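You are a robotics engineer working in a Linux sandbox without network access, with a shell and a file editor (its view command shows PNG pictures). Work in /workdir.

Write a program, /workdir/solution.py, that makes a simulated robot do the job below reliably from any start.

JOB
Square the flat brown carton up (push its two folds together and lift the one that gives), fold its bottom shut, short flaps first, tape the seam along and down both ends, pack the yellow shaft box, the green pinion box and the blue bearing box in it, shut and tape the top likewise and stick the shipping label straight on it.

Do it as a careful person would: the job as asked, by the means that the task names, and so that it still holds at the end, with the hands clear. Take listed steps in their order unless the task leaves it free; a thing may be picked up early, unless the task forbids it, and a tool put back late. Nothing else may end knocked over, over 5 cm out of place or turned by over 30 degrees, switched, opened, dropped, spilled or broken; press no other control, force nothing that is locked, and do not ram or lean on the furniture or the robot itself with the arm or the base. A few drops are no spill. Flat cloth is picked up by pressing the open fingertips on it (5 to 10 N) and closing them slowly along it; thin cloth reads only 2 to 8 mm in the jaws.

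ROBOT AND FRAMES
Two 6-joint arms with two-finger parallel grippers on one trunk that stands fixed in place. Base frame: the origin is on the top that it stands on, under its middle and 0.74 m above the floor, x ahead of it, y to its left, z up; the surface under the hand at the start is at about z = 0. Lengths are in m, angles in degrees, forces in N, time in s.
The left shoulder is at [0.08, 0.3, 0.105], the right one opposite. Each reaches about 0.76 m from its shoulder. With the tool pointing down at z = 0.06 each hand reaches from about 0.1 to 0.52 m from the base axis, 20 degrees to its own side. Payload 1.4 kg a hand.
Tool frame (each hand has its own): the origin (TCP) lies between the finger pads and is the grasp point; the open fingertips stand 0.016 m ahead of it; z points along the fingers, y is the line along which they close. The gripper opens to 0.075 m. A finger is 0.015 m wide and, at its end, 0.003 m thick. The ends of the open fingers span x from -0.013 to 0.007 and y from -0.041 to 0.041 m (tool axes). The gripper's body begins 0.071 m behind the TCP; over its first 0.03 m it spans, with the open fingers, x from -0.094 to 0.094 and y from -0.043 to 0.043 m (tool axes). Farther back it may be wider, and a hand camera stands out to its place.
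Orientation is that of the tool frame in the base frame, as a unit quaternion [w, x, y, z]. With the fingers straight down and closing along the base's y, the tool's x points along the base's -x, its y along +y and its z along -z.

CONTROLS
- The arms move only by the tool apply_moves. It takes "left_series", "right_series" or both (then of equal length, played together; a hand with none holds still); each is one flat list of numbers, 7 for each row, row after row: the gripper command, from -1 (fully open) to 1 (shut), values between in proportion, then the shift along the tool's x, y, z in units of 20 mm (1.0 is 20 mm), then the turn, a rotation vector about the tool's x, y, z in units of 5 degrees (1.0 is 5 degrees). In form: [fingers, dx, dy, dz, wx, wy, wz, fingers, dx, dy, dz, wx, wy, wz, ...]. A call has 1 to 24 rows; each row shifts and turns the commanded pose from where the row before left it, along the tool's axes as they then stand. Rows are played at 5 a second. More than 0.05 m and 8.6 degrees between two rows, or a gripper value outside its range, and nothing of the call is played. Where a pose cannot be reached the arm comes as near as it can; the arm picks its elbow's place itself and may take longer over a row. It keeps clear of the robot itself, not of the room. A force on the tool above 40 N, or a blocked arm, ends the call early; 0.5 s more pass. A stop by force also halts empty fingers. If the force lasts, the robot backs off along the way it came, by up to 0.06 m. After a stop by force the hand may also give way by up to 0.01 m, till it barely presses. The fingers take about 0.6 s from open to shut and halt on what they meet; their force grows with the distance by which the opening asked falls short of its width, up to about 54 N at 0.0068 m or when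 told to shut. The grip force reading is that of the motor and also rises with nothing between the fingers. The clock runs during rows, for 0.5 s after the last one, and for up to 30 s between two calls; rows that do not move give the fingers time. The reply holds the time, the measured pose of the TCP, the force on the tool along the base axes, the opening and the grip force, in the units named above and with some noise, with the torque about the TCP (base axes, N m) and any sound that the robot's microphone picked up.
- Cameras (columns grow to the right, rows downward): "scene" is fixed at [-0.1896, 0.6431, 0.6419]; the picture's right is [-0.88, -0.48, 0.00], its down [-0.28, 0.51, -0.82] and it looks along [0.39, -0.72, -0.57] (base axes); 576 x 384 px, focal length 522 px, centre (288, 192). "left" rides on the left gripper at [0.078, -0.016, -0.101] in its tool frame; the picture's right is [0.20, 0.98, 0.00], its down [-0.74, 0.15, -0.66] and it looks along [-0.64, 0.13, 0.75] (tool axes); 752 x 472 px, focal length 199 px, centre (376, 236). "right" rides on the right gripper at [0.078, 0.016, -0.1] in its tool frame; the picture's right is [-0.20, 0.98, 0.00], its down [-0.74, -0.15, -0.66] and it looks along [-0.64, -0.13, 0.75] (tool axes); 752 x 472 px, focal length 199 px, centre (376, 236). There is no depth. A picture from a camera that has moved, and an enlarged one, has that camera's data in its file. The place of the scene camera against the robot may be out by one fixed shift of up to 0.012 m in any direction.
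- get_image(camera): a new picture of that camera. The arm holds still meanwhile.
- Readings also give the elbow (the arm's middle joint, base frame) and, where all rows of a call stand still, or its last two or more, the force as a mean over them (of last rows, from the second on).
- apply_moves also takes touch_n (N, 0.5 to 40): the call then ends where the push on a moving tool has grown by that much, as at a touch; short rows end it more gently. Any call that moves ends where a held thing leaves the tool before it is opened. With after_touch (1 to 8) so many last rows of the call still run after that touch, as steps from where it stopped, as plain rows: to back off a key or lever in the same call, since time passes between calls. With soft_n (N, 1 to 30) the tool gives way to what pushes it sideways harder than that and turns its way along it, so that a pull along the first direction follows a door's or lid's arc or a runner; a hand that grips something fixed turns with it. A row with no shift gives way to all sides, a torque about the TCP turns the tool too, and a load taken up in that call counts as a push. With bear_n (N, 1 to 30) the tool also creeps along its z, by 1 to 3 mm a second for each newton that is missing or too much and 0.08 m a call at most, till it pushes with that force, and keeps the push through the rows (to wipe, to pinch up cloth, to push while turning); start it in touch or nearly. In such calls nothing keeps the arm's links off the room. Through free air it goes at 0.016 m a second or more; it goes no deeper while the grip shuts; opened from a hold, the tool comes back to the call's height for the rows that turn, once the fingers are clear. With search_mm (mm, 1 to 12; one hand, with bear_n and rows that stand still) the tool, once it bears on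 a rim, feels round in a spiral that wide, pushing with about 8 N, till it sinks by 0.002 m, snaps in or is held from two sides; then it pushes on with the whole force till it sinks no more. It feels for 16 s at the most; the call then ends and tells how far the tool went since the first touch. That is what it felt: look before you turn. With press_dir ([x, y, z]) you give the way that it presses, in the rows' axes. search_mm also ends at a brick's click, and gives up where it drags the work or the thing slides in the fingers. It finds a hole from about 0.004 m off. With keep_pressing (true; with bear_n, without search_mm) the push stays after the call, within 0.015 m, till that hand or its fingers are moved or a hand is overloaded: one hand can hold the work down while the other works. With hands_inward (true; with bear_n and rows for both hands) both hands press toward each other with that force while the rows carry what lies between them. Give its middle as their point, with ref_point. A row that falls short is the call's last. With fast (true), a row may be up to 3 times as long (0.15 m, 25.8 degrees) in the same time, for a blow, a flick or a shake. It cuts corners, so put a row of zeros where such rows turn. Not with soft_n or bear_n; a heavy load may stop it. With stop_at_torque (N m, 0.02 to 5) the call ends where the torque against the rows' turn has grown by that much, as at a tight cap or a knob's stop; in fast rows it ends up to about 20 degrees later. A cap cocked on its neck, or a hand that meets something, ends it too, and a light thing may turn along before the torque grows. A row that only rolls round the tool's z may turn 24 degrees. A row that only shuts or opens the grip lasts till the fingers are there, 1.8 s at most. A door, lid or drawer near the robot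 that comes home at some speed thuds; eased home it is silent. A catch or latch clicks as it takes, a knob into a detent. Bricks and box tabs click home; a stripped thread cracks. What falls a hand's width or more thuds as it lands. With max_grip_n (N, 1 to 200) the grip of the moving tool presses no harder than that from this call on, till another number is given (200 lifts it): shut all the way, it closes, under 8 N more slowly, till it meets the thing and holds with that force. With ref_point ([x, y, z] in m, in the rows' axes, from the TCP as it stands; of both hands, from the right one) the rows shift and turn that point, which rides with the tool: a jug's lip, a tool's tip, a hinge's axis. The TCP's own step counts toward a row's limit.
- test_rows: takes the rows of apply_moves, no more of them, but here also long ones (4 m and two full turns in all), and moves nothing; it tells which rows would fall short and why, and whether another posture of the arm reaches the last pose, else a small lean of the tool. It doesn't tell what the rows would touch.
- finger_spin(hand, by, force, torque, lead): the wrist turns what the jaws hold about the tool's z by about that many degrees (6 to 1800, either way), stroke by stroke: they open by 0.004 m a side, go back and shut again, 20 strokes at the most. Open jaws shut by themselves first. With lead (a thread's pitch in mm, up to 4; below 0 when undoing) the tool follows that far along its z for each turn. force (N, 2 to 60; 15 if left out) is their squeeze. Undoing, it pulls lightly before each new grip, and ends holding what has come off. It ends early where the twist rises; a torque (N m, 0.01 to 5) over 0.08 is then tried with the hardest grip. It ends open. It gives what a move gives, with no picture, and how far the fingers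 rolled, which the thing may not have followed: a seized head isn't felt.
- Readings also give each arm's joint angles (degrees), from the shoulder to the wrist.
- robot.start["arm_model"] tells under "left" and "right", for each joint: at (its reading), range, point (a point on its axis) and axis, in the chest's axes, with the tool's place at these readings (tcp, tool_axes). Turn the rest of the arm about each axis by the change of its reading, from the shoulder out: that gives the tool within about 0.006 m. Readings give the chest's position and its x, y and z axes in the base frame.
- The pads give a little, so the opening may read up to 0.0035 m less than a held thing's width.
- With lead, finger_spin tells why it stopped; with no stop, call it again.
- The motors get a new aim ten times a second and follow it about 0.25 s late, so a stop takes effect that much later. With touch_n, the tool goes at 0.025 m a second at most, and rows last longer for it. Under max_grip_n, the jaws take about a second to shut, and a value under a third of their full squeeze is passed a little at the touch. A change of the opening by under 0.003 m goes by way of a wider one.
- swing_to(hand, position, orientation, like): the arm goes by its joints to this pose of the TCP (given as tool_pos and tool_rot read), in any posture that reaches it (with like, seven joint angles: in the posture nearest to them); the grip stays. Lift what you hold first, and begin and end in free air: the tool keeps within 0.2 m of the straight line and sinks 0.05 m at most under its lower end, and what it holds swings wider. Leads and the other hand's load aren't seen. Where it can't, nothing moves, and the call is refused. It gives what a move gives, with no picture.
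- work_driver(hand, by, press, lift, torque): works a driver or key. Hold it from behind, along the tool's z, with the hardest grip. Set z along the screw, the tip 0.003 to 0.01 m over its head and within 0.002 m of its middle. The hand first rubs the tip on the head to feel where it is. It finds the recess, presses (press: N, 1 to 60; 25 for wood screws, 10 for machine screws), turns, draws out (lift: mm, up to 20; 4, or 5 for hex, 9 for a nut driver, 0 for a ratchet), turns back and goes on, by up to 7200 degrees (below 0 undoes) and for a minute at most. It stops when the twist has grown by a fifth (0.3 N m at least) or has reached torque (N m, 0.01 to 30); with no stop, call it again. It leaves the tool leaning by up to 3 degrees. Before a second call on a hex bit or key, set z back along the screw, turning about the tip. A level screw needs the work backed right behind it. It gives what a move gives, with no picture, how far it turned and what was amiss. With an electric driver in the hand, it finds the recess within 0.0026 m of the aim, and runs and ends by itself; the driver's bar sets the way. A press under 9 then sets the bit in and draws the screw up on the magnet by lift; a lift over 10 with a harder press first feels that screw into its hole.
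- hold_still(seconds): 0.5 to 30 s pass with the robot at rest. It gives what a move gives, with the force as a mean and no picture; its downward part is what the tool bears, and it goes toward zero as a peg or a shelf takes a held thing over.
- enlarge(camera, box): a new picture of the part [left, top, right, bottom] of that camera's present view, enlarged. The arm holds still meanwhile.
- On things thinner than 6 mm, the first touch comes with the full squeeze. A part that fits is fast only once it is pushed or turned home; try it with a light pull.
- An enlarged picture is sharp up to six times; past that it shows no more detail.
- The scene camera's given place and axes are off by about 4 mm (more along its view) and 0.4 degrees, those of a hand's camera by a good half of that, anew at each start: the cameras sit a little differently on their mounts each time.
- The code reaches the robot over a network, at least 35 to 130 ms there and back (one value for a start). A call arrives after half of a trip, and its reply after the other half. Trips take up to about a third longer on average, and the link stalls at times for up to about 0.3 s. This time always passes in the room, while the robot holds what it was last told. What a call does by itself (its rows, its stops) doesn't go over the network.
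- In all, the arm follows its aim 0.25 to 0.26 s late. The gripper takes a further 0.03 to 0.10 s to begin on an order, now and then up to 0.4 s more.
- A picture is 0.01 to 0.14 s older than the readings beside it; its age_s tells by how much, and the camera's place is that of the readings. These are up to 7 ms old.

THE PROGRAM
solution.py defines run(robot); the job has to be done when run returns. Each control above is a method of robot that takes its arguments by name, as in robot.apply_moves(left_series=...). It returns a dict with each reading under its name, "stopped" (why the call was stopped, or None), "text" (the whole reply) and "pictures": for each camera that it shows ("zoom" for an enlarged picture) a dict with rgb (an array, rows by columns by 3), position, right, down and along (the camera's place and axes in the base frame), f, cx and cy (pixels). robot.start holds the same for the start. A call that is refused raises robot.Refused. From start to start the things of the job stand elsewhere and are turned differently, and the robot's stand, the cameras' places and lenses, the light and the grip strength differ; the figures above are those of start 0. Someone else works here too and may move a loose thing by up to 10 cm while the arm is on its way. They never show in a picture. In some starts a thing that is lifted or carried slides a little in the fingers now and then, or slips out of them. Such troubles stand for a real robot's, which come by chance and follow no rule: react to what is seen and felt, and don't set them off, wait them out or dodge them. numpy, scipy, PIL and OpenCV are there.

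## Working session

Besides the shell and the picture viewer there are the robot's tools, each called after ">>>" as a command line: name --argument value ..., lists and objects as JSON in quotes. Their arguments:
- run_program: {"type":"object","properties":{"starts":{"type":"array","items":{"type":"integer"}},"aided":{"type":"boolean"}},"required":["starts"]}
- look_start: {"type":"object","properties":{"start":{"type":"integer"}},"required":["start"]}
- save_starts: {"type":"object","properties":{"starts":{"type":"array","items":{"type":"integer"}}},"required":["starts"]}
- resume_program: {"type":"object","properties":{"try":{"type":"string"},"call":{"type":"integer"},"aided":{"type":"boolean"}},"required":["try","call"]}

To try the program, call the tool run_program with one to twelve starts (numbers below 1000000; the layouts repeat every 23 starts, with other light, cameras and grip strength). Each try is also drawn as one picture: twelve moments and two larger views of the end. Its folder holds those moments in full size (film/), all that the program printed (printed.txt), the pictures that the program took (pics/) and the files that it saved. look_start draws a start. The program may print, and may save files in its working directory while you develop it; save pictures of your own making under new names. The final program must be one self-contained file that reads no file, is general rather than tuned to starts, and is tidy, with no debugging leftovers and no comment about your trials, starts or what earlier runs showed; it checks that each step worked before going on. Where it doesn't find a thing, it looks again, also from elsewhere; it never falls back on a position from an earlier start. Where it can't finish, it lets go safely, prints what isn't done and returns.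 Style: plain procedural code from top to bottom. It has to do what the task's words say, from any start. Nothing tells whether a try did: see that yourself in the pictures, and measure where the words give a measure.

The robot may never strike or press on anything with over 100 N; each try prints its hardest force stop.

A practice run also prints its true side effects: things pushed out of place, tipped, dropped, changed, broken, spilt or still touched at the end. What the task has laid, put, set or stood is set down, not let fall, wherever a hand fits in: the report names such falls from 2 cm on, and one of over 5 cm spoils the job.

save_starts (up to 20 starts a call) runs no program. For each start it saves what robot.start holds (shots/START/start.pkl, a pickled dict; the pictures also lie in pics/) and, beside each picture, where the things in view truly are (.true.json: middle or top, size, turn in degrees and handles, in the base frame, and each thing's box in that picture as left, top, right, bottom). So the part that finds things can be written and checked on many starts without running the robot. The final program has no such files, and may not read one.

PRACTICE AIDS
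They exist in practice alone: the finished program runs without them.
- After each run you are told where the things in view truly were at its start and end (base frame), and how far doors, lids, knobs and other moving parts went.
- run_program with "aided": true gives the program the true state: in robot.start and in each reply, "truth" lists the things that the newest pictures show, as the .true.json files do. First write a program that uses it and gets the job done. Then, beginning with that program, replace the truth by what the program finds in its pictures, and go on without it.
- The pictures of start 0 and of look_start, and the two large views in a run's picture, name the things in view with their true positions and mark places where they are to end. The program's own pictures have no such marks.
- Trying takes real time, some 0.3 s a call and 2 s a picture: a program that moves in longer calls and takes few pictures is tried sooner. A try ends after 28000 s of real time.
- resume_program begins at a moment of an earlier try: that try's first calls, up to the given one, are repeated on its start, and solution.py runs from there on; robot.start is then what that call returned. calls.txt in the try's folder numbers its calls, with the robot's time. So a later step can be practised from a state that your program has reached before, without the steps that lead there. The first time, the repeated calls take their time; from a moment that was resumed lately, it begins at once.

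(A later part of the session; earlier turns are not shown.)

```bash
cd /workdir && cat src/pictures.py src/calibrate.py src/fit.py src/see.py
```

```text
# ---------------------------------------------------------------- pictures

CAMERA_ERROR = {camera: pose() for camera in ("left", "right", "scene")}


def given_pose(picture):
    R = np.column_stack([picture["right"], picture["down"], picture["along"]])
    return pose(picture["position"], Rotation.from_matrix(R).as_matrix())


def camera_pose(picture):
    """Where the camera truly was, as far as that is known by now."""
    camera, T = picture["camera"], given_pose(picture)
    if camera in SIDE:
        T = as_true(camera, T @ inv(EYE[camera])) @ EYE[camera]
    return T @ CAMERA_ERROR[camera]


def project(picture, points):
    p = at(inv(picture["pose"]), points)
    return p[..., :2] / np.maximum(p[..., 2:], 1e-3) * picture["f"] + (picture["cx"] - 0.5, picture["cy"] - 0.5)


def rays(picture, pixels):
    xy = (np.asarray(pixels, float) - (picture["cx"] - 0.5, picture["cy"] - 0.5)) / picture["f"]
    return np.concatenate([xy, np.ones_like(xy[..., :1])], -1) @ picture["pose"][:3, :3].T


def on_level(picture, pixels, height):
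    d, eye = rays(picture, pixels), picture["pose"][:3, 3]
    return eye + d * ((height - eye[2]) / np.minimum(d[..., 2:], -1e-3))


def covered(picture, balls):
    """The pixels on which some balls show."""
    mask = np.zeros(picture["rgb"].shape[:2], np.uint8)
    balls = balls[at(inv(picture["pose"]), balls[:, :3])[:, 2] > 1.2 * balls[:, 3]]
    rims = frame(balls[:, :3] - picture["pose"][:3, 3], picture["pose"][:3, 1]) @ heading(np.arange(0, 360, 30)).T
    for ball, rim in zip(balls, rims):
        cv2.fillConvexPoly(mask, np.int32(np.clip(project(picture, ball[:3] + ball[3] * rim.T), -9000, 9000)), 1)
    return mask > 0


def take(camera, box=None):
    """A new picture, with the camera's true pose and the pixels that the robot itself may hide."""
    robot = STATE["robot"]
    if camera in SIDE and not STATE["still"]:
        pause(0.5)
    if box is None:
        reply = robot.get_image(camera=camera)
    else:
        reply = robot.enlarge(camera=camera, box=[int(round(v)) for v in box])
    if "truth" in reply: STATE["truth"] = reply["truth"]; SEEN.update(truth())  # DBG
    return prepared(dict(reply["pictures"][camera if box is None else "zoom"], camera=camera))


def prepared(picture):
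    camera = picture["camera"]
    picture["pose"] = camera_pose(picture)
    parts = [body_now(hand) + (0, 0, 0, 0.005 if hand == camera else 0.012) for hand in SIDE]
    picture["robot"] = covered(picture, np.vstack(parts + [foot_balls(hand) for hand in SIDE] + [MAST]))
    return picture


def scene_near(place, size):
    """The scene camera's picture, enlarged round a place."""
    whole = STATE["scene"]
    centre = np.array([whole["cx"], whole["cy"]])
    half = centre * min(1.0, size / 2 * whole["f"] / whole["cy"] / np.linalg.norm(whole["pose"][:3, 3] - place))
    middle = np.clip(project(whole, place), half, 2 * centre - half)
    return take("scene", [*(middle - half), *(middle + half)])


def overview():
    """Pictures of the work place from both hands at rest."""
    for hand in SIDE:
        travel(hand, rest_pose(hand))
    return [take(hand) for hand in SIDE]


def look(hand, eye, target):
    """Take a hand's camera near a place and picture a target from there, clear of the fingers."""
    toward, tilt, roll, k = grid(np.arange(0, 360, 20), np.arange(0, 91, 15), np.arange(-120, 121, 30), range(5))
    easy = arm_base(hand) + 0.2 * heading(bearing(target - arm_base(hand))) + 0.22 * Z
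    eyes = eye + np.outer((0, 0.15, 0.35, 0.6, 1), easy - eye)[k]
    options = placing(eyes, pointing(toward, tilt, roll), EYE[hand][:3, 3])
    seen = np.einsum("nji,nj->ni", (options @ EYE[hand])[:, :3, :3], unit(target - eyes))
    extra = 6 * (1 - seen @ unit((0, -0.42, 1))) + 0.3 * k
    travel(hand, best_option(hand, options[extra < 2, None], GRIP[hand], [things()], [body_now(OTHER[hand])], extra[extra < 2])[0])
    return take(hand)


# ---------------------------------------------------------------- finding the arms' own errors
# The motors read a few degrees off. Marks in the room that show in two pictures from one hand
# tell how its camera has truly moved, and thereby these errors.

JOINT_DOUBT = np.array([0.25, 0.25, 0.25, 3.0, 1.3, 1.6])


def landmarks(picture):
    """Directions and descriptors of marks, found where the wide picture is redrawn true to angles."""
    u, v = np.meshgrid(np.arange(-420, 420) / 700, np.arange(-340, 340) / 700)
    depth = np.maximum(1 - u * u - v * v, 0.01) / 2 / picture["f"]
    columns, rows = np.float32(u / depth + picture["cx"] - 0.5), np.float32(v / depth + picture["cy"] - 0.5)
    grey = cv2.remap(cv2.cvtColor(picture["rgb"], cv2.COLOR_RGB2GRAY), columns, rows, cv2.INTER_CUBIC)
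    usable = cv2.erode(cv2.remap(np.uint8(~picture["robot"]), columns, rows, cv2.INTER_NEAREST), np.ones((9, 9)))
    points, descriptors = cv2.SIFT_create(1500, contrastThreshold=0.015).detectAndCompute(grey, usable)
    uv = (np.reshape([p.pt for p in points], (-1, 2)) - (420.25, 340.25)) / 700
    return unit(np.column_stack([2 * uv, 1 - np.sum(uv ** 2, 1)])), np.float32(unit(np.sqrt(descriptors))) if points else None


def shared_marks(pictures):
    """For marks that show in two pictures: the numbers of these, and the directions in either."""
    marks, found = [landmarks(p) for p in pictures], []
    for i, j in zip(*np.triu_indices(len(pictures), 1)):
        if min(len(marks[i][0]), len(marks[j][0])) > 20:
            unlike = 1 - marks[i][1] @ marks[j][1].T
            partner, (best, second) = unlike.argmin(1), np.partition(unlike, 1, axis=1)[:, :2].T
            sure = np.flatnonzero((best < np.minimum(0.05, 0.55 * second)) & (unlike.argmin(0)[partner] == range(len(partner))))
            found += [(i, j, marks[i][0][k], marks[j][0][partner[k]]) for k in sure if len(sure) >= 20]
    if len(found) < 300:
        raise Trouble("the hand cameras see too little of the room")
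    return [np.array(column) for column in zip(*found)]


def set_errors(hand, errors):
    """The motors' zero is such that the tool's place is read rightly in the posture in which the robot starts."""
    JOINT_ERROR[hand], BASE_ERROR[hand] = errors, np.zeros(3)
    BASE_ERROR[hand] = HOME[hand][:3, 3] - as_true(hand, HOME[hand])[:3, 3]
    AIM[hand] = as_true(hand, TOLD[hand])


def solve_errors(pictures):
    """Find the errors with which the two rays to each mark meet."""
    i, j, first, second = shared_marks(pictures)

    def misses(x):
        for hand, part in zip(SIDE, x.reshape(2, -1)):
            set_errors(hand, part[:6] * JOINT_DOUBT)
            CAMERA_ERROR[hand] = pose(0.002 * part[6:9], turned_by(0.004 * part[9:]))
        eyes = np.array([camera_pose(p) for p in pictures])
        across = unit(eyes[i, :3, 3] - eyes[j, :3, 3])
        a, b = np.einsum("nij,nj->ni", eyes[i, :3, :3], first), np.einsum("nij,nj->ni", eyes[j, :3, :3], second)
        return np.sum(np.cross(a, b) * across, 1) / np.sqrt(2.001 - np.sum(a * across, 1) ** 2 - np.sum(b * across, 1) ** 2)

    x = np.zeros(24)
    for scale in (0.04, 0.025, 0.015, 0.008, 0.004, 0.003, 0.002, 0.002):
        now = misses(x)
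        weights = 0.3 / scale / (1 + (now / scale) ** 2)
        slopes = np.array([(misses(x + 0.01 * e) - now) * 100 * weights for e in np.eye(24)])
        x = x - np.linalg.solve(slopes @ slopes.T + np.eye(24), slopes @ (weights * now) + x)
    print("   calibration", len(i), np.mean(np.abs(misses(x)) < 0.003).round(2), *[JOINT_ERROR[h].round(1) for h in SIDE])  # DBG
    if np.mean(np.abs(misses(x)) < 0.003) < 0.35:
        raise Trouble("the pictures of the room don't agree")


def look_round():
    """Picture the room and the table from high postures of both arms, and learn the arms' errors from that."""
    postures = [(10, -20, 85, 85, 0, 0), (55, -20, 85, 85, 0, 0), (65, -20, 80, 65, 0, 80), (25, -20, 80, 65, 0, 80),
                (10, -20, 85, 80, 40, 0), (10, -20, 85, 80, -40, 0), (-35, -20, 85, 85, 0, 0), (-35, -20, 80, 60, 0, 0),
                (-20, -20, 80, 65, 0, -80), (25, -20, 80, 65, 0, -80), rest_pose("left")]
    pictures = []
    for hand in SIDE:
        for q in postures:
            travel(hand, mirrored(hand, q))
            pictures.append(take(hand))
    solve_errors(pictures)
    return [dict(p, pose=camera_pose(p)) for p in pictures]


# ---------------------------------------------------------------- matching shapes to pictures
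# A shape is a list of convex parts, each with its colour; they are painted one over the other.

BROWN, ORANGE, YELLOW, GREEN, BLUE, RED, WHITE, DARK = (1 << k for k in range(8))
# For each colour: its range of hues, and its least strength where it is darker and where it is lighter than the table.
HUES = {BROWN: (-67, -45, 0.23, 0.23), ORANGE: (-70, -45, 0.66, 0.66), YELLOW: (-98, -72, 0.55, 0.12),
        GREEN: (-162, -122, 0.33, 0.12), BLUE: (100, 145, 0.33, 0.45), RED: (-28, 8, 0.45, 0.3)}
TINT = {}       # for each camera: how it shows the grey table


def pixel_grid(shape):
    return np.stack(np.meshgrid(np.arange(shape[1]), np.arange(shape[0])), -1)


def learn_tints(pictures):
    samples = {camera: [] for camera in CAMERA_ERROR}
    for p in pictures:
        rgb, spot = p["rgb"] + 1.0, on_level(p, pixel_grid(p["rgb"].shape), 0)
        table = np.all(np.abs(spot - 0.17 * X) < (0.17, 0.38, 0.01), -1) & ~p["robot"] & (rgb.min(-1) > np.maximum(50, 0.68 * rgb.max(-1)))
        samples[p["camera"]].append(rgb[table] / rgb[table][:, 1:2])
    TINT.update({camera: np.median(np.vstack(found), 0) for camera, found in samples.items()})


def colours(picture, rgb, seen):
    """For each pixel the sum of the colours that it may be called."""
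    rgb = (cv2.GaussianBlur(np.float32(rgb), (0, 0), 0.7) + 1) / np.float32(TINT[picture["camera"]])
    u, v = np.log(rgb[..., 0] / rgb[..., 1]), np.log(rgb[..., 2] / rgb[..., 1])
    hue, strength, light = np.degrees(np.arctan2(v, u)), np.hypot(u, v), rgb.max(-1)
    grey = seen & (strength < 0.2)
    level = np.percentile(light[grey], 60) if grey.any() else 128
    masks = {colour: (hue > low) & (hue < high) & (strength > np.interp(light / level, (0.9, 1.2), least)) & (light > 25)
             for colour, (low, high, *least) in HUES.items()}
    masks.update({WHITE: grey & (light > min(1.2 * level, 245)), DARK: (strength < 0.3) & (light < 0.62 * level)})
    return np.uint8(sum(colour * (mask & seen) for colour, mask in masks.items()))


def sampled(picture, points):
    """What a picture shows at a grid of places: the picture's part, where it shows any, and the colours."""
    uv = np.float32(np.clip(project(picture, points), -9, 9000))
    seen = cv2.remap(np.uint8(~picture["robot"]), uv, None, cv2.INTER_NEAREST) > 0
    rgb = cv2.remap(picture["rgb"], uv, None, cv2.INTER_LINEAR, borderMode=cv2.BORDER_REPLICATE)
    return {"rgb": rgb, "seen": np.uint8(255 * seen), "colours": colours(picture, rgb, seen)}


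def view_of(picture, middle, radius, size=260):
    """The picture as if the camera had looked straight at a place."""
    eye = picture["pose"][:3, 3]
    f = size / 2 / np.tan(np.arcsin(min(0.8, radius / np.linalg.norm(middle - eye))))
    view = {"pose": pose(eye, frame(middle - eye, picture["pose"][:3, 1])), "f": f, "cx": size / 2, "cy": size / 2}
    return {**view, **sampled(picture, eye + rays(view, pixel_grid((size, size)))), "sharp": min(1.0, picture["f"] / f)}


def hulls(view, shape):
    pixels = np.int32(16 * project(view, np.vstack([points for points, _ in shape])).clip(-2000, 2000))
    return [cv2.convexHull(corners) for corners in np.split(pixels, np.cumsum([len(points) for points, _ in shape])[:-1])]


def painted(view, shape):
    canvas = np.zeros_like(view["seen"])
    for hull, (_, colour) in zip(hulls(view, shape), shape):
        cv2.fillConvexPoly(canvas, hull, colour, shift=4)
    return canvas


def edges(view):
    """Above 0 where a view shows an edge and below 0 where it is even."""
    blur = 0.6 + 0.6 / view["sharp"]
    light = cv2.GaussianBlur(np.log(np.float32(view["rgb"]) + 20), (0, 0), blur)
    step = np.hypot(*np.gradient(light, axis=(0, 1))).max(-1) * blur
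    return (np.tanh(step / 0.09) - 0.45) * (view["seen"] > 0)


def along_edges(view, shape):
    canvas = np.zeros_like(view["seen"])
    for hull in hulls(view, shape):
        cv2.fillConvexPoly(canvas, hull, 0, shift=4)
        cv2.polylines(canvas, [hull], True, 1, shift=4)
    return view["sharp"] * view["edges"][canvas > 0].sum()


def tally(views, shape):
    """How many of a shape's pixels show its colour, how many show anything, and how many it has."""
    canvases = [painted(view, shape) for view in views]
    return sum(view["sharp"] * np.array([cv2.countNonZero(part) for part in (canvas & view["colours"], canvas & view["seen"], canvas)])
               for view, canvas in zip(views, canvases))


def score(views, shape):
    return tally(views, shape) @ (2, -1, 0)


def likeness(views, shape, colour):
    """From 0 to 1: how well a shape covers what the views show of a colour, and nothing else."""
    right, seen, whole = tally(views, shape)
    left_over = sum(view["sharp"] * np.count_nonzero((view["colours"] & colour) * (painted(view, shape) == 0)) for view in views)
    return right / max(seen + 0.7 * left_over, 0.25 * whole, 1)


def climb(merit, guesses, spread, rounds=14):
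    """The values near the best of some guesses that have the most merit."""
    random, spread = np.random.default_rng(0), np.diag(np.asarray(spread, float))
    best = np.asarray(max(guesses, key=merit), float)
    for _ in range(rounds):
        steps = random.normal(size=(4 + 3 * len(best), len(best))) @ spread.T
        steps = np.vstack([steps, -steps, 0 * best])
        good = steps[np.argsort([-merit(best + step) for step in steps])[:len(steps) // 5]]
        best = best + good.mean(0)
        spread = np.linalg.cholesky(0.35 * spread @ spread.T + 0.65 * good.T @ good / len(good))
    return best


def moved(T, change):
    """A pose shifted along the table and turned on the spot."""
    return pose(T[:3, 3] + (change[0], change[1], 0), rot(Z, change[2]) @ T[:3, :3])


def placed(T, shape):
    return [(at(T, points), colour) for points, colour in shape]


def cuboid(middle, size):
    return middle + np.column_stack(grid(*[(-0.5, 0.5)] * 3)) * size


def cylinder(middle, radius, low, high):
    return np.vstack([middle + radius * heading(np.arange(0, 360, 20)) + z * Z for z in (low, high)])


# ---------------------------------------------------------------- finding the loose things

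BOXES = {"yellow shaft box": (0.165, 0.036, 0.034), "green pinion box": (0.054, 0.054, 0.03), "blue bearing box": (0.052, 0.052, 0.02)}
GUN, LABEL = "tape gun", "shipping label"
LABEL_SIZE, FEEDER_HEIGHT = np.array([0.1, 0.076, 0.0]), 0.075      # the label's x points on to its feeder

# For each thing: the height of its frame over the table, and its shape. The first part is the one to look out for.
LOOKS = {name: (size[2] / 2, [(cuboid(0, size), colour), (cuboid(0.5 * Z, (1, 1, 0)) * size, colour), (cuboid((0, -0.29, 0.5), (1, 0.42, 0)) * size, 0)])
         for (name, size), colour in zip(BOXES.items(), (YELLOW, GREEN, BLUE))}
LOOKS[GUN] = GUN_LEVEL, [(cylinder(ROLL_MIDDLE, HUB, 0.024, 0.026), RED),
                         (cuboid((HANDLE_ROOT + HANDLE_END) / 2, (0.1335, 0.022, 0.028)), RED),
                         (cylinder(0, ROLLER, -0.024, 0.024), ORANGE), (cylinder(0, ROLLER, 0.024, 0.026), 0),
                         (cylinder(ROLL_MIDDLE, ROLL, -0.024, 0.024), ORANGE), (cylinder(ROLL_MIDDLE, HUB, 0.024, 0.026), RED)]
LOOKS[LABEL] = FEEDER_HEIGHT, [(cuboid((0.037, 0, -0.0385), (0.11, 0.12, 0.073)), DARK), (cuboid(0, LABEL_SIZE), WHITE)]
PLACE = {}


def put(name, T):
    points = np.vstack([points for points, _ in LOOKS[name][1]])
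    PLACE[name], WORLD[name] = T, [block(T @ pose((points.min(0) + points.max(0)) / 2), np.ptp(points, axis=0))]


def likely_spots(colour, height, width, pictures, near, within):
    """Places where the pictures agree best that they show a patch of a colour."""
    steps = np.arange(-within, within, 0.005)
    spots = np.stack(np.meshgrid(near[0] + steps, near[1] + steps, height), -1)[:, :, 0]
    maps = [sampled(p, spots) for p in pictures]
    share = sum((m["colours"] & colour) > 0 for m in maps) / (0.5 + sum(m["seen"] > 0 for m in maps))
    reach = np.min([np.linalg.norm(spots - arm_base(hand), axis=-1) for hand in SIDE], 0)
    share = cv2.GaussianBlur(share, (0, 0), width / 0.015) * (reach < 0.62)
    for _ in range(3):
        if share.max() > 0.08:
            spot = spots.reshape(-1, 3)[share.argmax()]
            share = share * (np.linalg.norm(spots - spot, axis=-1) > max(0.07, width))
            yield spot


def match(name, pictures, spot):
    """The pose near a spot at which a thing fits the pictures best, and how well it does."""
    level, shape = LOOKS[name]
    key, colour, extent = shape[0][0].mean(0), shape[0][1], np.ptp(shape[0][0], axis=0)
    radius = 0.03 + extent[0] / 2 + max(np.linalg.norm(points - key, axis=1).max() for points, _ in shape)
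    views = [view_of(p, spot, radius) for p in pictures]
    views = sorted(views, key=lambda view: -view["sharp"] * np.count_nonzero(view["colours"][80:180, 80:180] & colour))[:5]
    # Glare tells nothing of the colour under it.
    views = [dict(view, edges=edges(view), seen=view["seen"] * ((view["colours"] != WHITE) | (name == LABEL))) for view in views]

    def lying(change):
        return moved(pose((*spot[:2], level)), change) @ pose(-key * (1, 1, 0))

    def merit(change):
        there = placed(lying(change), shape)
        return score(views, there) + 12 * sum(along_edges(view, there) for view in views)

    rough = []
    for quarter, along in zip(*grid(range(0, 360, 90), np.linspace(-0.25, 0.25, 3) * extent[0] if extent[0] > 0.15 else 0)):
        more, aside, yaw = grid((-0.015, 0, 0.015), (-0.015, 0, 0.015), quarter + np.arange(0, 90, 10))
        guesses = (along + more)[:, None] * heading(yaw) + aside[:, None] * heading(yaw + 90) + np.outer(yaw, Z)
        rough.append(climb(merit, guesses, (0.008, 0.008, 5), 4))
    if name in PLACE:
        rough.append(np.array([*(at(PLACE[name], key) - spot)[:2], bearing(PLACE[name][:3, 0])]))
    T = lying(max((climb(merit, [guess], (0.005, 0.005, 3), 10) for guess in rough[-1:] + sorted(rough, key=merit)[-3:]), key=merit))
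    return T, likeness(views, placed(T, shape), colour * (colour != DARK))


def spot_in(name, pictures, near, within):
    """Look for a thing in some pictures, and note its place if it is there."""
    found, best = None, 0.45
    level, ((points, colour), *_) = LOOKS[name]
    for spot in likely_spots(colour, level + points[:, 2].mean(), np.ptp(points[:, 1]), pictures, near, within):
        T, alike = match(name, pictures, spot)
        dbg_thing(name, T, alike, pictures)  # DBG
        if alike > best:
            found, best = T, alike
        if best > 0.65:
            break
    if found is not None:
        put(name, found)
    return found is not None


def search(name, hand, near):
    """Look for a thing round a place, from one side after the other."""
    inward = bearing(arm_base(hand) - near)
    for around, within in ((0, 0.2), (70, 0.25), (-70, 0.3), (180, 0.35)):
        pictures = [look(hand, near * (1, 1, 0) + 0.12 * heading(inward + around) + 0.3 * Z, near), scene_near(near, 2 * within)]
        if spot_in(name, pictures[:1], near, within) or spot_in(name, pictures[1:], near, within):
            return
    raise Trouble(f"the {name} is nowhere to be seen")


def still_there(name, hand):
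    """Look at a thing from where the hand is, else from elsewhere. Tells whether it has kept its place."""
    before = PLACE[name]
    near = at(before, LOOKS[name][1][0][0].mean(0))
    if spot_in(name, [take(hand)], near, 0.12):
        return gap(PLACE[name], before)[0] < 0.02
    search(name, hand, near)
    return False


def table_edge(pictures):
    """A frame on the table's far edge, x outward: the line in the table's plane along which the pictures agree on an edge."""
    x, y = np.meshgrid(np.arange(0, 1, 0.004), np.arange(-0.6, 0.6, 0.01))
    steps, counts = 0, 0.5
    for p in pictures:
        strip = sampled(p, np.stack([x, y, 0 * x], -1))
        seen = cv2.erode(strip["seen"], np.ones((5, 5))) > 0
        step = np.abs(np.gradient(cv2.GaussianBlur(np.log(strip["rgb"] + 20.0), (0, 0), 1), axis=1)).max(-1)
        steps, counts = steps + np.minimum(step, 0.06) * seen, counts + seen

    def agreement(line):
        columns = np.int32((line[0] - y[:, 0] * sin(line[1]) / cos(line[1])) / 0.004)
        return np.median((steps / counts)[range(len(y)), columns])

    ahead, yaw = max(zip(*grid(np.arange(0.26, 0.7, 0.004), range(-20, 21))), key=agreement)
    print("   edge", round(ahead, 3), yaw, round(agreement((ahead, yaw)), 3))  # DBG
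    return flat_pose(ahead, 0, yaw)


def survey():
    """Learn the errors of the arms and the cameras, and where everything is."""
    WORLD["behind"] = [block(pose((-0.3, 0, 0.13)), (0.42, 2, 0.27))]
    pictures = look_round()
    mark("calibrated")  # DBG
    STATE["scene"] = take("scene")
    learn_tints(pictures + [STATE["scene"]])
    STATE["edge"] = table_edge(pictures)
    if not spot_in(GUN, pictures, np.zeros(3), 0.9):
        raise Trouble("the tape gun is nowhere to be seen")
    STATE["taper"] = "left" if PLACE[GUN][1, 3] > 0 else "right"
    STATE["packer"] = OTHER[STATE["taper"]]
    for name, hand, near in [(LABEL, STATE["taper"], PLACE[GUN][:3, 3])] + [(name, STATE["packer"], 0.2 * X) for name in BOXES]:
        if not spot_in(name, pictures, near, 0.4):
            search(name, hand, near)
    find_flat_carton(pictures)


# ---------------------------------------------------------------- finding the carton

def carton_shape(**changes):
    return [(at(T, cuboid(0, 2 * half)), BROWN) for T, half in carton_at(**changes)]


def carton_views(pictures, middle, radius):
    """Views of a place, less what the other things may hide."""
    views = [view_of(p, middle, radius) for p in pictures]
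    for view in views:
        free = painted(view, [(at(T, cuboid(0, 2 * half + 0.008)), 1) for T, half in things("carton", "behind")]) == 0
        view.update(seen=view["seen"] * free, colours=view["colours"] * free)
    return views


def match_carton(views, reach, K, corner):
    """The pose and the corner angle, near those given, at which the carton's outline fits best, and how well it does."""
    loose = not any(CARTON["bottom"][k] > 60 for k in (0, 2))

    def state(change):
        angle = np.clip(corner + change[3], *((2, 135) if loose else (87, 92)))
        return {"K": on_table(moved(K, change), corner=angle), "corner": angle}

    def merit(change):
        return score(views, carton_shape(**state(change)))

    guesses = np.random.default_rng(0).uniform(-1, 1, (int(3000 * reach), 4)) * (reach, reach, 600 * reach, 400 * reach)
    found = state(climb(merit, [np.zeros(4), *guesses], (0.012, 0.012, 5, 5)))
    return likeness(views, carton_shape(**found), BROWN), found


def see_flaps(views):
    """Correct the angles of the upper flaps where the outline clearly speaks against them."""
    end = upper_end()
    for k in range(4):
        options = [[a if i == k else b for i, b in enumerate(CARTON[end])] for a in (CARTON[end][k], 0, 25, 50, 90)]
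        merits = np.array([score(views, carton_shape(**{end: angles})) for angles in options])
        print("      flap", k, CARTON[end][k], (100 * merits / merits[0] - 100).round(1)) if merits.max() > 1.003 * merits[0] else 0  # DBG
        if merits.max() > 1.01 * merits[0]:
            set_carton(**{end: options[merits.argmax()]})


def carton_outline():
    """Where the fixed camera shows card, and where it could, at and next to the carton."""
    view, = carton_views([take("scene")], CARTON["K"][:3, 3], 0.32)
    near = cv2.dilate(painted(view, carton_shape()), np.ones((25, 25))) > 0
    contents = painted(view, [(at(PLACE[name], cuboid(0, np.add(size, 0.025))), 1) for name, size in BOXES.items()])
    return view["colours"] & BROWN > 0, near & (contents == 0) & (cv2.erode(view["seen"], np.ones((7, 7))) > 0)


def carton_stayed():
    """Make sure that the fixed camera shows the carton as it did when that was last looked at."""
    (before, seen_before), (now, seen_now) = STATE["outline"], carton_outline()
    changed = cv2.erode(np.uint8((before ^ now) & seen_before & seen_now), np.ones((3, 3)))
    share = changed.sum() / (1000 + np.count_nonzero((before | now) & seen_before & seen_now))
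    print(f"   stayed {share:.3f}", np.count_nonzero((before | now) & seen_before & seen_now)) if share > 0.004 else 0  # DBG
    if share > 0.04:
        raise Trouble("the carton has been moved")


def see_carton(*others):
    """Look where the carton is: about as it should be, or else at one of some other poses, each with its corner angle."""
    for reach in (0.02, 0.15):
        pictures = overview()
        views = carton_views(pictures, CARTON["K"][:3, 3], 0.27 + reach / 2)
        alike, found = max((match_carton(views, reach, *guess) for guess in ((CARTON["K"], CARTON["corner"]), *others)), key=lambda fit: fit[0])
        dbg_carton(alike, found)  # DBG
        if alike > (0.87 if reach < 0.1 else 0.75):
            set_carton(**found)
            if abs(CARTON["K"][2, 2]) > 0.9:
                see_flaps(views)
            STATE["outline"] = carton_outline()
            return pictures
    raise Trouble("the carton can't be made out")


def slots_show(pictures, K):
    """How much darker it is where the slots between the upper flaps of a flat carton would be."""
    x, z = np.meshgrid(np.linspace(-0.055, -0.015, 41), [s * v for s in (1, -1) for v in np.linspace(0.065, 0.125, 10)])
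    depths = [0.0]
    for p in pictures:
        strip = sampled(p, at(K, np.stack([x, 0 * x - 0.006, z], -1)))
        rows = strip["rgb"][strip["seen"].all(1)][..., 0] + 1.0
        depths += list(1 - rows.min(1) / np.median(rows, 1))
    return np.mean(depths)


def find_flat_carton(pictures):
    """Find it by its outline. The fold that rises is the one farther from the slots."""
    for spot in likely_spots(BROWN, 0.01, 0.25, pictures, 0.2 * X, 0.7):
        views = sorted(carton_views(pictures, spot, 0.32), key=lambda view: -np.count_nonzero(view["colours"] & BROWN))[:8]
        set_carton(K=pose(spot, rot(X, -90)))
        rough = max((moved(CARTON["K"], (0, 0, yaw)) for yaw in range(0, 180, 10)), key=lambda K: score(views, carton_shape(K=K)))
        alike, found = match_carton(views, 0.04, rough, 2)
        dbg_carton(alike, found); print("   slots", [slots_show(pictures, moved(found["K"], (0, 0, a))).round(2) for a in (0, 180)])  # DBG
        if alike > 0.7:
            set_carton(K=max((moved(found["K"], (0, 0, yaw)) for yaw in (0, 180)), key=lambda K: slots_show(pictures, K)))
            STATE["outline"] = carton_outline()
            return
    raise Trouble("the flat carton is nowhere to be seen")
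```

```bash
cd /workdir && cat src/carton.py src/steps.py
```

```text
# ---------------------------------------------------------------- handling the carton

CARTON = {"K": None, "corner": 2.0, "bottom": [0.0] * 4, "top": [0.0] * 4}
END = {"bottom": -1, "top": 1}


def carton_at(**changes):
    return carton_blocks(**{**CARTON, **changes})


def set_carton(**changes):
    CARTON.update(changes)
    WORLD["carton"] = carton_at()


def upper_end():
    return "top" if CARTON["K"][2, 2] > 0 else "bottom"


def on_table(K, height=0.0, **changes):
    lowest = min(T[2, 3] - np.abs(T[2, :3]) @ half for T, half in carton_at(K=K, **changes))
    return shifted(K, (height - lowest) * Z)


def facing(K, long):
    """Which of the two long or the two short walls is on each hand's side."""
    k = int(long)
    if (K @ carton_walls(90)[k][0])[1, 0] < 0:
        k += 2
    return {"left": k, "right": (k + 2) % 4}


def squeeze_plan(goal, lift):
    """Both hands' poses before, on and after two walls. To lift, the fingers stand steeply: only their ends have grip."""
    K = CARTON["K"]
    share = np.clip(np.arange(-2, 9) / 6, 0, 1)
    path = np.array([K, K] + [on_table(blend(K, goal, s), lift) for s in share[2:-2]] + [goal, goal])
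    tilts = np.linspace(-1, 1, 9) * (32 if lift else 72)
    toward, first, last = grid(np.arange(0, 360, 10), tilts, tilts)
    apart = np.outer([0.025] + [0] * 9 + [0.025], Z)
    holds = touching(apart, pointing(toward[:, None], first[:, None] + np.outer(last - first, share), 0), -Z, 0.06)
    room = np.array([0, 0.07, 0.036]) - 0.03 * np.abs(np.column_stack([0 * toward, cos(toward), sin(toward)]))
    handy = sum(T[2, :3] * max(0, 0.12 - T[2, 3]) + T[0, :3] * max(0, 0.3 - T[0, 3]) * (lift > 0) for T in (K, goal))
    options, outward = {}, {}
    for hand, k in facing(path[5], abs(path[5, 1, 1]) > abs(path[5, 1, 0])).items():
        wall = carton_walls(CARTON["corner"])[k][0]
        spots = pose(X * CARD / 2 + np.clip(handy @ wall[:3, :3], -room, room), frame(X, Y))
        options[hand], outward[hand] = path @ wall @ spots[:, None] @ holds, (path @ wall)[:, :3, 0]
    extra = (0.3 if lift else 0.8) * sin(toward) ** 4 + (first / 90) ** 4 + (last / 90) ** 4 + ((last - first) / 80) ** 2
    return best_pair(options, 0.06, [carton_at(K=T) + things("carton") for T in path], dict.fromkeys(SIDE, extra)), outward


def carry(goal):
    """Take the carton between both hands and slide it to another pose, or lift it if it is to be tipped."""
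    goal = on_table(goal)
    lift = 0.015 if goal[2, :3] @ CARTON["K"][2, :3] < 0.9 else 0.0
    tracks, outward = squeeze_plan(goal, lift)
    for hand in SIDE:
        GRIP[hand] = 0.06
        travel(hand, tracks[hand][0])
    carton_stayed()
    pressed = {hand: [pressing(hand, shifted(T, -0.004 * out), (at(T, TIP), -6 * out)) for T, out in zip(tracks[hand], outward[hand])]
               for hand in SIDE}
    move({hand: [tracks[hand][1], pressed[hand][1]] for hand in SIDE}, 0.06)
    sh("squeeze")  # DBG
    move({hand: pressed[hand][2:6] for hand in SIDE}, 0.06, 22)
    sh("half")  # DBG
    move({hand: pressed[hand][6:-1] for hand in SIDE}, 0.06, 22)
    sh("carried")  # DBG
    move({hand: tracks[hand][-2:] for hand in SIDE}, 0.06)
    set_carton(K=goal)


def level_pose(yaw):
    """The carton the same way up as it is, in the work place and with its length along a heading."""
    K = CARTON["K"]
    return pose(WORK, rot(Z, yaw + 180 * round((bearing(K[:3, 0]) - yaw) / 180)) @ rot(X, 0 if K[2, 2] > 0 else 180))


def bring(goal):
    """Carry the carton to a pose, until it is seen to stand there."""
    for _ in range(4):
        before = CARTON["K"]
        distance, angle = gap(before, on_table(goal))
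        if distance < 0.015 and angle < 6:
            return
        try:
            carry(goal)
        except NoRoom:
            carry(shifted(goal, 0.02 * X))
        see_carton((before, CARTON["corner"]))
        sh("brought", [])  # DBG
        if CARTON["K"][2, :3] @ goal[2, :3] < 0.9:
            break
    raise Trouble("the carton did not go where it should")


def turn_over(*poses):
    """Bring the carton to one pose after the other, from the one that has the same side up as it has now."""
    for K in poses[np.argmax([K[2, :3] @ CARTON["K"][2, :3] for K in poses]):]:
        bring(K)


def hinge_frame(end, k):
    """A flap's hinge: x outward, z along the open flap."""
    T, _, height = carton_walls(CARTON["corner"])[k]
    return CARTON["K"] @ T @ pose(END[end] * height / 2 * Z, rot(X, 0 if end == "top" else 180))


def flaps_at(angles):
    """The blocks to keep clear of when some of the upper flaps, given by number, stand at other angles."""
    end = upper_end()
    return carton_at(**{end: [angles.get(k, now) for k, now in enumerate(CARTON[end])]}) + things("carton")


def flap_options(k, angles, aside=0.0):
    """Ways to bend an upper flap with shut fingers: poses before it and on it, their cost, and the forces needed."""
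    askew, tilt, raising, roll = grid(np.arange(-90, 91, 10), np.arange(20, 61, 5), (0, 15), np.arange(-45, 46, 15))
    hinge = hinge_frame(upper_end(), k)
    F = hinge @ pose(aside * Y, rot(Y, -angles))
    F[0] = F[0] @ pose(0.025 * X)
    axes = pointing((bearing(-hinge[:3, 0]) + askew)[:, None], tilt[:, None] - np.outer(raising, angles / 135), roll[:, None])
    pushes = -np.interp(angles, (0, 30, 90), (1, 4, 4.5))[:, None] * F[:, :3, 0]
    return touching((F @ [CARD / 2, 0, 0.072, 1])[:, :3], axes, -F[:, :3, 0], 0.0), (askew / 100) ** 2 + (roll / 100) ** 2, pushes


def sweep(first, last, count=10):
    return np.array([first, *np.linspace(first, last, count)])


def approach(tracks):
    for hand, track in tracks.items():
        GRIP[hand] = 0.0
        travel(hand, track[0])


def bend(tracks, pushes, seconds):
    if move({hand: [pressing(hand, T, (at(T, TIP), push)) for T, push in zip(track, pushes[hand])][1:] for hand, track in tracks.items()}, 0.08):
        raise Trouble("a hand met something at the flaps")
    pause(seconds)
    sh("bent")  # DBG


def crease_short_flaps():
    """Bend both in so far that they spring back to level.

    Over the packed boxes the far one can't go that far. It is held down until a long flap leans over it."""
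    taper, packer = STATE["taper"], STATE["packer"]
    flaps, side = facing(CARTON["K"], False), facing(CARTON["K"], True)[packer]
    packed = upper_end() == "top"
    angles = {taper: sweep(0, 133 if packed else 148), packer: sweep(0, 148)}
    options, extra, pushes = {}, {}, {}
    for hand in SIDE:
        options[hand], extra[hand], pushes[hand] = flap_options(flaps[hand], angles[hand], 0.025 * SIDE[taper] * packed)
    if packed:
        extra[taper] = extra[taper] + awkwardness(taper, options[taper][:, -1:], 0.0, [flaps_at({side: 50, flaps[taper]: 140})])
    tracks = best_pair(options, 0.0, [flaps_at({flaps[taper]: a, flaps[packer]: b}) for a, b in zip(angles[taper], angles[packer])], extra)
    approach(tracks)
    carton_stayed()
    bend(tracks, pushes, 4)
    if packed:
        low = tracks[taper][-1]
        move({packer: tracks[packer][-2:3:-1], taper: [pressing(taper, low, (at(low, TIP), -9 * Z))] * 6}, 0.12)
        set_carton(top=[{flaps[taper]: 133, flaps[packer]: 88}.get(k, 0) for k in range(4)])
        sh("held")  # DBG
        ways, cost, push = flap_options(side, sweep(0, 50, 4))
        track = best_option(packer, ways, 0.0, [flaps_at({side: a}) for a in sweep(0, 50, 4)], [body_now(taper)] * 5, cost)
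        approach({packer: track})
        bend({packer: track}, {packer: push}, 3)
        go(packer, track[-2:0:-1])
        tracks = {taper: np.array([*tracks[taper], low])}
    move({hand: track[-2:3:-1] for hand, track in tracks.items()}, 0.12)
    sh("free")  # DBG
    set_carton(**{upper_end(): [28 * (packed and k == side) if k % 2 else 88 for k in range(4)]})


def crease_long_flaps():
    """Bend both down flat; they spring back half way."""
    flaps = facing(CARTON["K"], True)
    angles = {hand: sweep(min(CARTON[upper_end()][k], 25), 90, 7) for hand, k in flaps.items()}
    options, extra, pushes = {}, {}, {}
    for hand in SIDE:
        options[hand], extra[hand], pushes[hand] = flap_options(flaps[hand], angles[hand])
    tracks = best_pair(options, 0.0, [flaps_at({flaps["left"]: a, flaps["right"]: b}) for a, b in zip(angles["left"], angles["right"])], extra)
    approach(tracks)
    carton_stayed()
    bend(tracks, pushes, 4)
    move({hand: track[-2:1:-1] for hand, track in tracks.items()}, 0.12)
    sh("free")  # DBG
    set_carton(**{upper_end(): [88, 50, 88, 50]})


# ---------------------------------------------------------------- the small boxes

def box_holds(name, tilts):
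    """The tool's poses from above, in a box's frame, that take it across its width, and the cost of each."""
    length, _, height = BOXES[name]
    turn, tilt, along = grid(range(0, 360, 180 if length > 0.07 else 90), tilts, np.linspace(-0.056, 0.056, 5) if length > 0.07 and len(tilts) > 1 else 0)
    level = np.maximum(0.005 + np.abs(tilt) / 9000, height - 0.024) - height / 2
    return placing(np.outer(along, X) + np.outer(level, Z), pointing(turn, tilt, 0)), np.abs(tilt) / 150 + 300 * along ** 2


def box_balls(name, held):
    length, width, height = BOXES[name]
    ends = np.array([length - height, 0, 0]) / 2
    rows = [string_of(-ends + y * Y, ends + y * Y, 0.55 * height, 3) for y in ((height - width) / 2, (width - height) / 2)]
    return carried(held, np.vstack(rows))


def choose_hold(name, places, tilts):
    """How to hold a box, and at which of some places it can then be set down."""
    hand, (holds, cost) = STATE["packer"], box_holds(name, tilts)
    starts, ends = PLACE[name] @ holds, np.array(places)[:, None] @ holds
    cost = cost + awkwardness(hand, np.stack([starts, shifted(starts, 0.04 * Z)], 1), GRIP[hand], [things(name)] * 2)
    cost = cost + awkwardness(hand, ends.reshape(-1, 1, 4, 4), BOXES[name][1], [things(name)]).reshape(len(places), -1)
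    for k in np.argsort(cost.min(0)):
        print("   pick", name, k, cost[:, k].min().round(2)) if cost[:, k].min() < 6 else 0  # DBG
        if cost[:, k].min() < 6 and allowed(hand, [raised(hand, starts[k], 0.06), starts[k]]):
            return holds[k], places[cost[:, k].argmin()]
    raise NoRoom(f"the hand can't get at the {name}")


def pick_box(name, places, tilts):
    """Take a box so that it can be set down at one of the places. Returns that place and the tool's pose on the box."""
    hand, (length, width, _) = STATE["packer"], BOXES[name]
    GRIP[hand] = min(0.075, width + 0.03)
    for _ in range(4):
        held, place = choose_hold(name, places, tilts)
        planned = PLACE[name] @ held
        travel(hand, raised(hand, planned, 0.06))
        if still_there(name, hand):
            break
    else:
        raise Trouble(f"the {name} can't be made out")
    alike = PLACE[name] @ pose(R=rot(Z, range(0, 360, 180 if length > 0.07 else 90)))
    hold = min(alike @ held, key=lambda T: gap(T, planned)[1])
    go(hand, [shifted(hold, 0.035 * Z), hold], 0.08)
    jaws(hand, 0.0, max_grip_n=30)
    if abs(opening(hand) - width) > 0.008:
        raise Slipped(f"the {name} is not in the fingers")
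    carrying(hand, box_balls(name, inv(held)))
    STATE["picked"] = name, hold @ inv(held), held
    del WORLD[name]
    go(hand, raised(hand, hold, 0.06))
    return place, held


def lost(name, hand):
    """Open the hand that has missed or lost a thing, and find that again."""
    below = tool(hand)[:3, 3] * (1, 1, 0)
    carrying(hand)
    set_aim(hand, tool(hand))
    jaws(hand, 0.075)
    if AIM[hand][2, 3] < 0.07:
        go(hand, raised(hand, AIM[hand], 0.06))
    search(name, hand, below)


def set_box_down(name, place, held, over=0.05, slide=np.zeros(3)):
    """Come straight down from a height, slide the last bit and let go."""
    hand, end = STATE["packer"], place @ held
    way = [raised(hand, shifted(end, -slide), height) for height in np.linspace(over, 0.012, 1 + int(over / 0.03))]
    travel(hand, way[0])
    if over > HEIGHT:
        carton_stayed()
    if go(hand, way[1:], 0.1) and tool(hand)[2, 3] > end[2, 3] + 0.02:
        go(hand, way[0])
        raise Trouble(f"the {name} met something on its way down")
    sh("low", [hand])  # DBG
    go(hand, shifted(end, -0.002 * Z), 0.04)
    jaws(hand, BOXES[name][1] + 0.01)
    carrying(hand)
    put(name, place)
    go(hand, way[::-1])


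def move_box(name, places, tilts, *descent):
    """Carry a box to one of the places."""
    hand = STATE["packer"]
    for _ in range(4):
        try:
            set_box_down(name, *pick_box(name, places, tilts), *descent)
            print("   set", name, PLACE[name][:3, 3].round(3), {k: v for k, v in truth().get(name, {}).items() if k in ("centre", "yaw", "tilt")})  # DBG
            return
        except Slipped:
            lost(name, hand)
    raise Trouble(f"the {name} could not be moved")


# For each box: its place along and across the carton, the fingers' tilt, and how far it slides along the floor.
PACKING = ((0.035, 0.046, 13, 0.018), (0.085, -0.03, 34, 0.03), (0.018, -0.03, 13, 0.0))


def outline(T, size):
    x, y = grid(np.linspace(-0.5, 0.5, 7) * size[0], np.linspace(-0.5, 0.5, 3) * size[1])
    return carried(T, np.column_stack([x, y, 0 * x, 0 * x]))


def set_aside(name):
    """Move a box to a free spot in front of the packing arm."""
    side, size = SIDE[STATE["packer"]], BOXES[name]
    yaws = (0, 180) if size[0] > 0.07 else (0, 90, 180, 270)
    spots = [flat_pose(x, side * y, yaw, size[2] / 2) for x, y, yaw in zip(*grid((0.24, 0.26, 0.3, 0.33), (0.22, 0.295, 0.33, 0.37), yaws))]
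    spots = [T for T in spots if (inv(STATE["edge"]) @ T)[0, 3] < -0.04 and (size[0] < 0.07 or 0.25 < T[0, 3] < 0.27)]
    room = np.array([min(0.025, off_blocks(outline(T, size), things(name))) + 0.1 * side * T[1, 3] for T in spots])
    move_box(name, [T for T, r in zip(spots, room) if r > room.max() - 0.002], (0, 15, -15, 30, -30))


def clear_the_middle():
    for name in BOXES:
        if np.min(SIDE[STATE["packer"]] * outline(PLACE[name], BOXES[name])[:, 1]) < 0.255:
            set_aside(name)


def floor_frame():
    """On the floor of the upright carton, x along it and away from the packing arm."""
    K = CARTON["K"]
    away = bearing(K[:3, 3] - arm_base(STATE["packer"]))
    return flat_pose(K[0, 3], K[1, 3], away + wrap(bearing(K[:3, 0]) - away, 180), 2 * CARD)


def is_packed(name):
    return np.all(np.abs(at(inv(floor_frame()), PLACE[name][:3, 3]))[:2] < (LENGTH / 2, WIDTH / 2))


def look_inside():
    """Make sure that each box shows in the carton."""
    hand, floor = STATE["packer"], floor_frame()
    picture = look(hand, at(floor, 0.36 * Z), floor[:3, 3])
    inside = sampled(picture, at(floor, np.stack(np.meshgrid(np.arange(-0.115, 0.115, 0.002), np.arange(-0.08, 0.08, 0.002), 0.025), -1)[:, :, 0]))
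    for name, (length, width, _) in BOXES.items():
        share = np.count_nonzero(inside["colours"] & LOOKS[name][1][0][1]) * 0.002 ** 2 / (length * width)
        print("   inside", name, round(share, 2))  # DBG
        if share < 0.1:
            search(name, hand, floor[:3, 3])
            if not is_packed(name):
                STATE["packed"].remove(name)
                raise Trouble(f"the {name} is not in the carton")
            del WORLD[name]


def pack():
    """The long box goes along one wall and the two small ones along the other; the hand leans off the wall."""
    side = SIDE[STATE["taper"]]
    bring(level_pose(SEAM_HEADING))
    for name, (x, y, tilt, slide) in zip(BOXES, PACKING):
        if name in STATE["packed"]:
            continue
        floor = floor_frame()
        place = floor @ pose((x, side * y, BOXES[name][2] / 2 + 0.004), rot(X, 10 * side * np.sign(y)))
        how = place @ pose(R=rot(Z, range(0, 360, 180 if BOXES[name][0] > 0.07 else 90))), [tilt], 0.21, slide * floor[:3, 0]
        try:
            move_box(name, *how)
        except NoRoom:
            set_aside(name)
            move_box(name, *how)
        STATE["packed"].add(name)
        del WORLD[name]
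    look_inside()


# ---------------------------------------------------------------- squaring the carton up

WORK, SEAM_HEADING = np.array([0.25, 0.0, 0.0]), 25.0


def lying_frame():
    """On the table under the wall that the carton lies on, x toward the fold that rises."""
    x, y, _ = carton_at()[1][0][:3, 3]
    return flat_pose(x, y, bearing(CARTON["K"][:3, 0]))


def draw_to_middle():
    """Slide the flat carton under two fingertips to where both hands reach its folds."""
    goal = pose(WORK, rot(Z, 90 * SIDE[STATE["taper"]])) @ pose(-0.005 * X)
    for _ in range(5):
        C = lying_frame()
        if gap(C, goal)[0] < 0.02 and gap(C, goal)[1] < 4:
            return
        path = np.array([blend(C, goal, s) for s in np.linspace(0, 1, 5)])
        options, extra = {}, {}
        for hand, spots in ((STATE["taper"], (0.11, 0.15, 0.19)), (STATE["packer"], (-0.09, -0.06))):
            x, y, toward, tilt, roll = grid(spots, (-0.03, 0.03), np.arange(0, 360, 30), (10, 25, 40), (-60, 0, 60))
            options[hand] = path @ placing(np.column_stack([x, y, 0 * x + 0.013]), pointing(toward, tilt, roll))[:, None]
            extra[hand], GRIP[hand] = tilt / 200 - np.abs(x), 0.0
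        tracks = best_pair(options, 0.0, [things("carton")] * 5, extra)
        for hand in SIDE:
            travel(hand, shifted(tracks[hand][0], 0.04 * Z))
        carton_stayed()
        for hand in SIDE:
            tracks[hand] = shifted(tracks[hand], feel(hand, tracks[hand][0], -Z))
        ways = {hand: unit(track[-1, :3, 3] - track[0, :3, 3]) for hand, track in tracks.items()}
        move({hand: [pressing(hand, T, (at(T, TIP), -6 * Z + 3 * ways[hand] * (k > 0))) for k, T in enumerate(track)]
              for hand, track in tracks.items()}, 0.06)
        sh("dragged")  # DBG
        move({hand: [track[-1], shifted(track[-1], 0.05 * Z)] for hand, track in tracks.items()})
        before = CARTON["K"]
        set_carton(K=goal @ inv(C) @ before)
        see_carton((blend(before, CARTON["K"], 0.6), 2))
    raise Trouble("the flat carton does not slide")


def sheared(corner):
    """The lying carton's pose at another corner angle."""
    return CARTON["K"] @ carton_walls(CARTON["corner"])[1][0] @ inv(carton_walls(corner)[1][0])


def push_folds_together(seconds):
    """Stop one fold with a hand, push the other one up and over, and hold the corners bent past square for a while."""
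    pusher, stopper = STATE["taper"], STATE["packer"]
    C, corner = lying_frame(), CARTON["corner"]
    along, flat = C[:3, 0], corner < 15
    angles = np.array([2, 5, 10, 20, 32, 45, 60, 75, 90, 105, 118, 130])
    angles = angles if flat else np.array([corner - 10, corner - 5, *angles[angles > corner]])
    radius = WIDTH + (0.002 if flat else -0.008)
    folds = at(C, np.column_stack([LENGTH / 2 + radius * cos(angles), 0 * angles, CARD + radius * sin(angles)]))
    ways = unit(at(C, (-LENGTH / 2, 0, 0)) - folds)
    pushes = np.interp(angles, *(((2, 5, 10, 60, 90, 135), (5, 7, 10, 10, 7, 5)) if flat else ((corner, 135), (0, 5))))[:, None] * ways
    askew, tilt, lean, roll = grid((-10, 0, 10), np.arange(-10, 31, 5), np.arange(-30, 31, 10), (-90, 90))
    axes = rot(along, lean) @ pointing(bearing(-along) + askew, tilt, roll)
    options = placing((folds + 0.003 * along)[:, None], axes, TIP - 0.003 * Z)
    extra = [((tilt - np.interp(a, (10, 75), (25, 0))) / (6 + a / 4)) ** 2 + (lean / (10 + a)) ** 2 + (askew / 30) ** 2 for a in angles]
    track = options[range(len(angles)), best_track(pusher, shifted(options, 0.01 * (Z + along)), 0.0, [things("carton")] * len(angles), extra)]
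    stops = placing(at(C, (-0.133, 0, 0.002)), pointing(bearing(along) + 5 * SIDE[stopper], [22, 40], 90 * SIDE[stopper]))

    beside = shifted(track[0], 0.012 * along)
    approach({stopper: [shifted(stops[0], 0.04 * Z - 0.01 * along)], pusher: [shifted(beside, 0.04 * flat * Z)]})
    carton_stayed()
    stops = shifted(stops, feel(stopper, stops[0], -Z) - 0.004 * Z)
    go(stopper, stops[0])
    if flat:
        track = shifted(track, feel(pusher, beside, -Z, 0.006, 0.024) + 0.006 * Z)
        track = shifted(track, feel(pusher, track[0], -along, 0.012, 0.04))
    else:
        track[2:] = shifted(track[2:], -0.012 * along)
    pressed = np.array([pressing(pusher, T, (at(T, TIP), push)) for T, push in zip(track, pushes)])
    sh("in")  # DBG
    for T in pressed[:-4]:
        go(pusher, T, 0.06)
        sh("up", [pusher])  # DBG
    move({pusher: pressed[-4], stopper: stops[1]}, 0.07)
    go(pusher, pressed[-3:], 0.1)
    pause(seconds)
    sh("136")  # DBG
    go(pusher, shifted(tool(pusher), np.outer((0, 0.04, 0.11), along) + np.outer((0, 0.04, 0.08), Z)), 0.06)
    nudge(stopper, 0.05 * Z - 0.04 * along)
    others = [(sheared(angle), angle) for angle in (2, 50)]
    set_carton(K=shifted(sheared(85), -0.01 * along), corner=85)
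    see_carton(*others)
    sh("rest", [])  # DBG


def lying_pose():
    return pose(WORK, rot(Z, 90 * SIDE[STATE["taper"]]) @ rot(X, -90))


def square_up():
    """The card springs back, but less each time that it is bent."""
    for _ in range(8):
        if CARTON["corner"] > 86:
            return
        if CARTON["corner"] < 15:
            draw_to_middle()
        elif gap(on_table(lying_pose()), sheared(90))[0] > 0.04 or gap(lying_pose(), CARTON["K"])[1] > 10:
            bring(lying_pose())
        push_folds_together(np.clip(0.6 * (84 - CARTON["corner"]), 0.5, 7))
    raise Trouble("the carton does not stay square")
```

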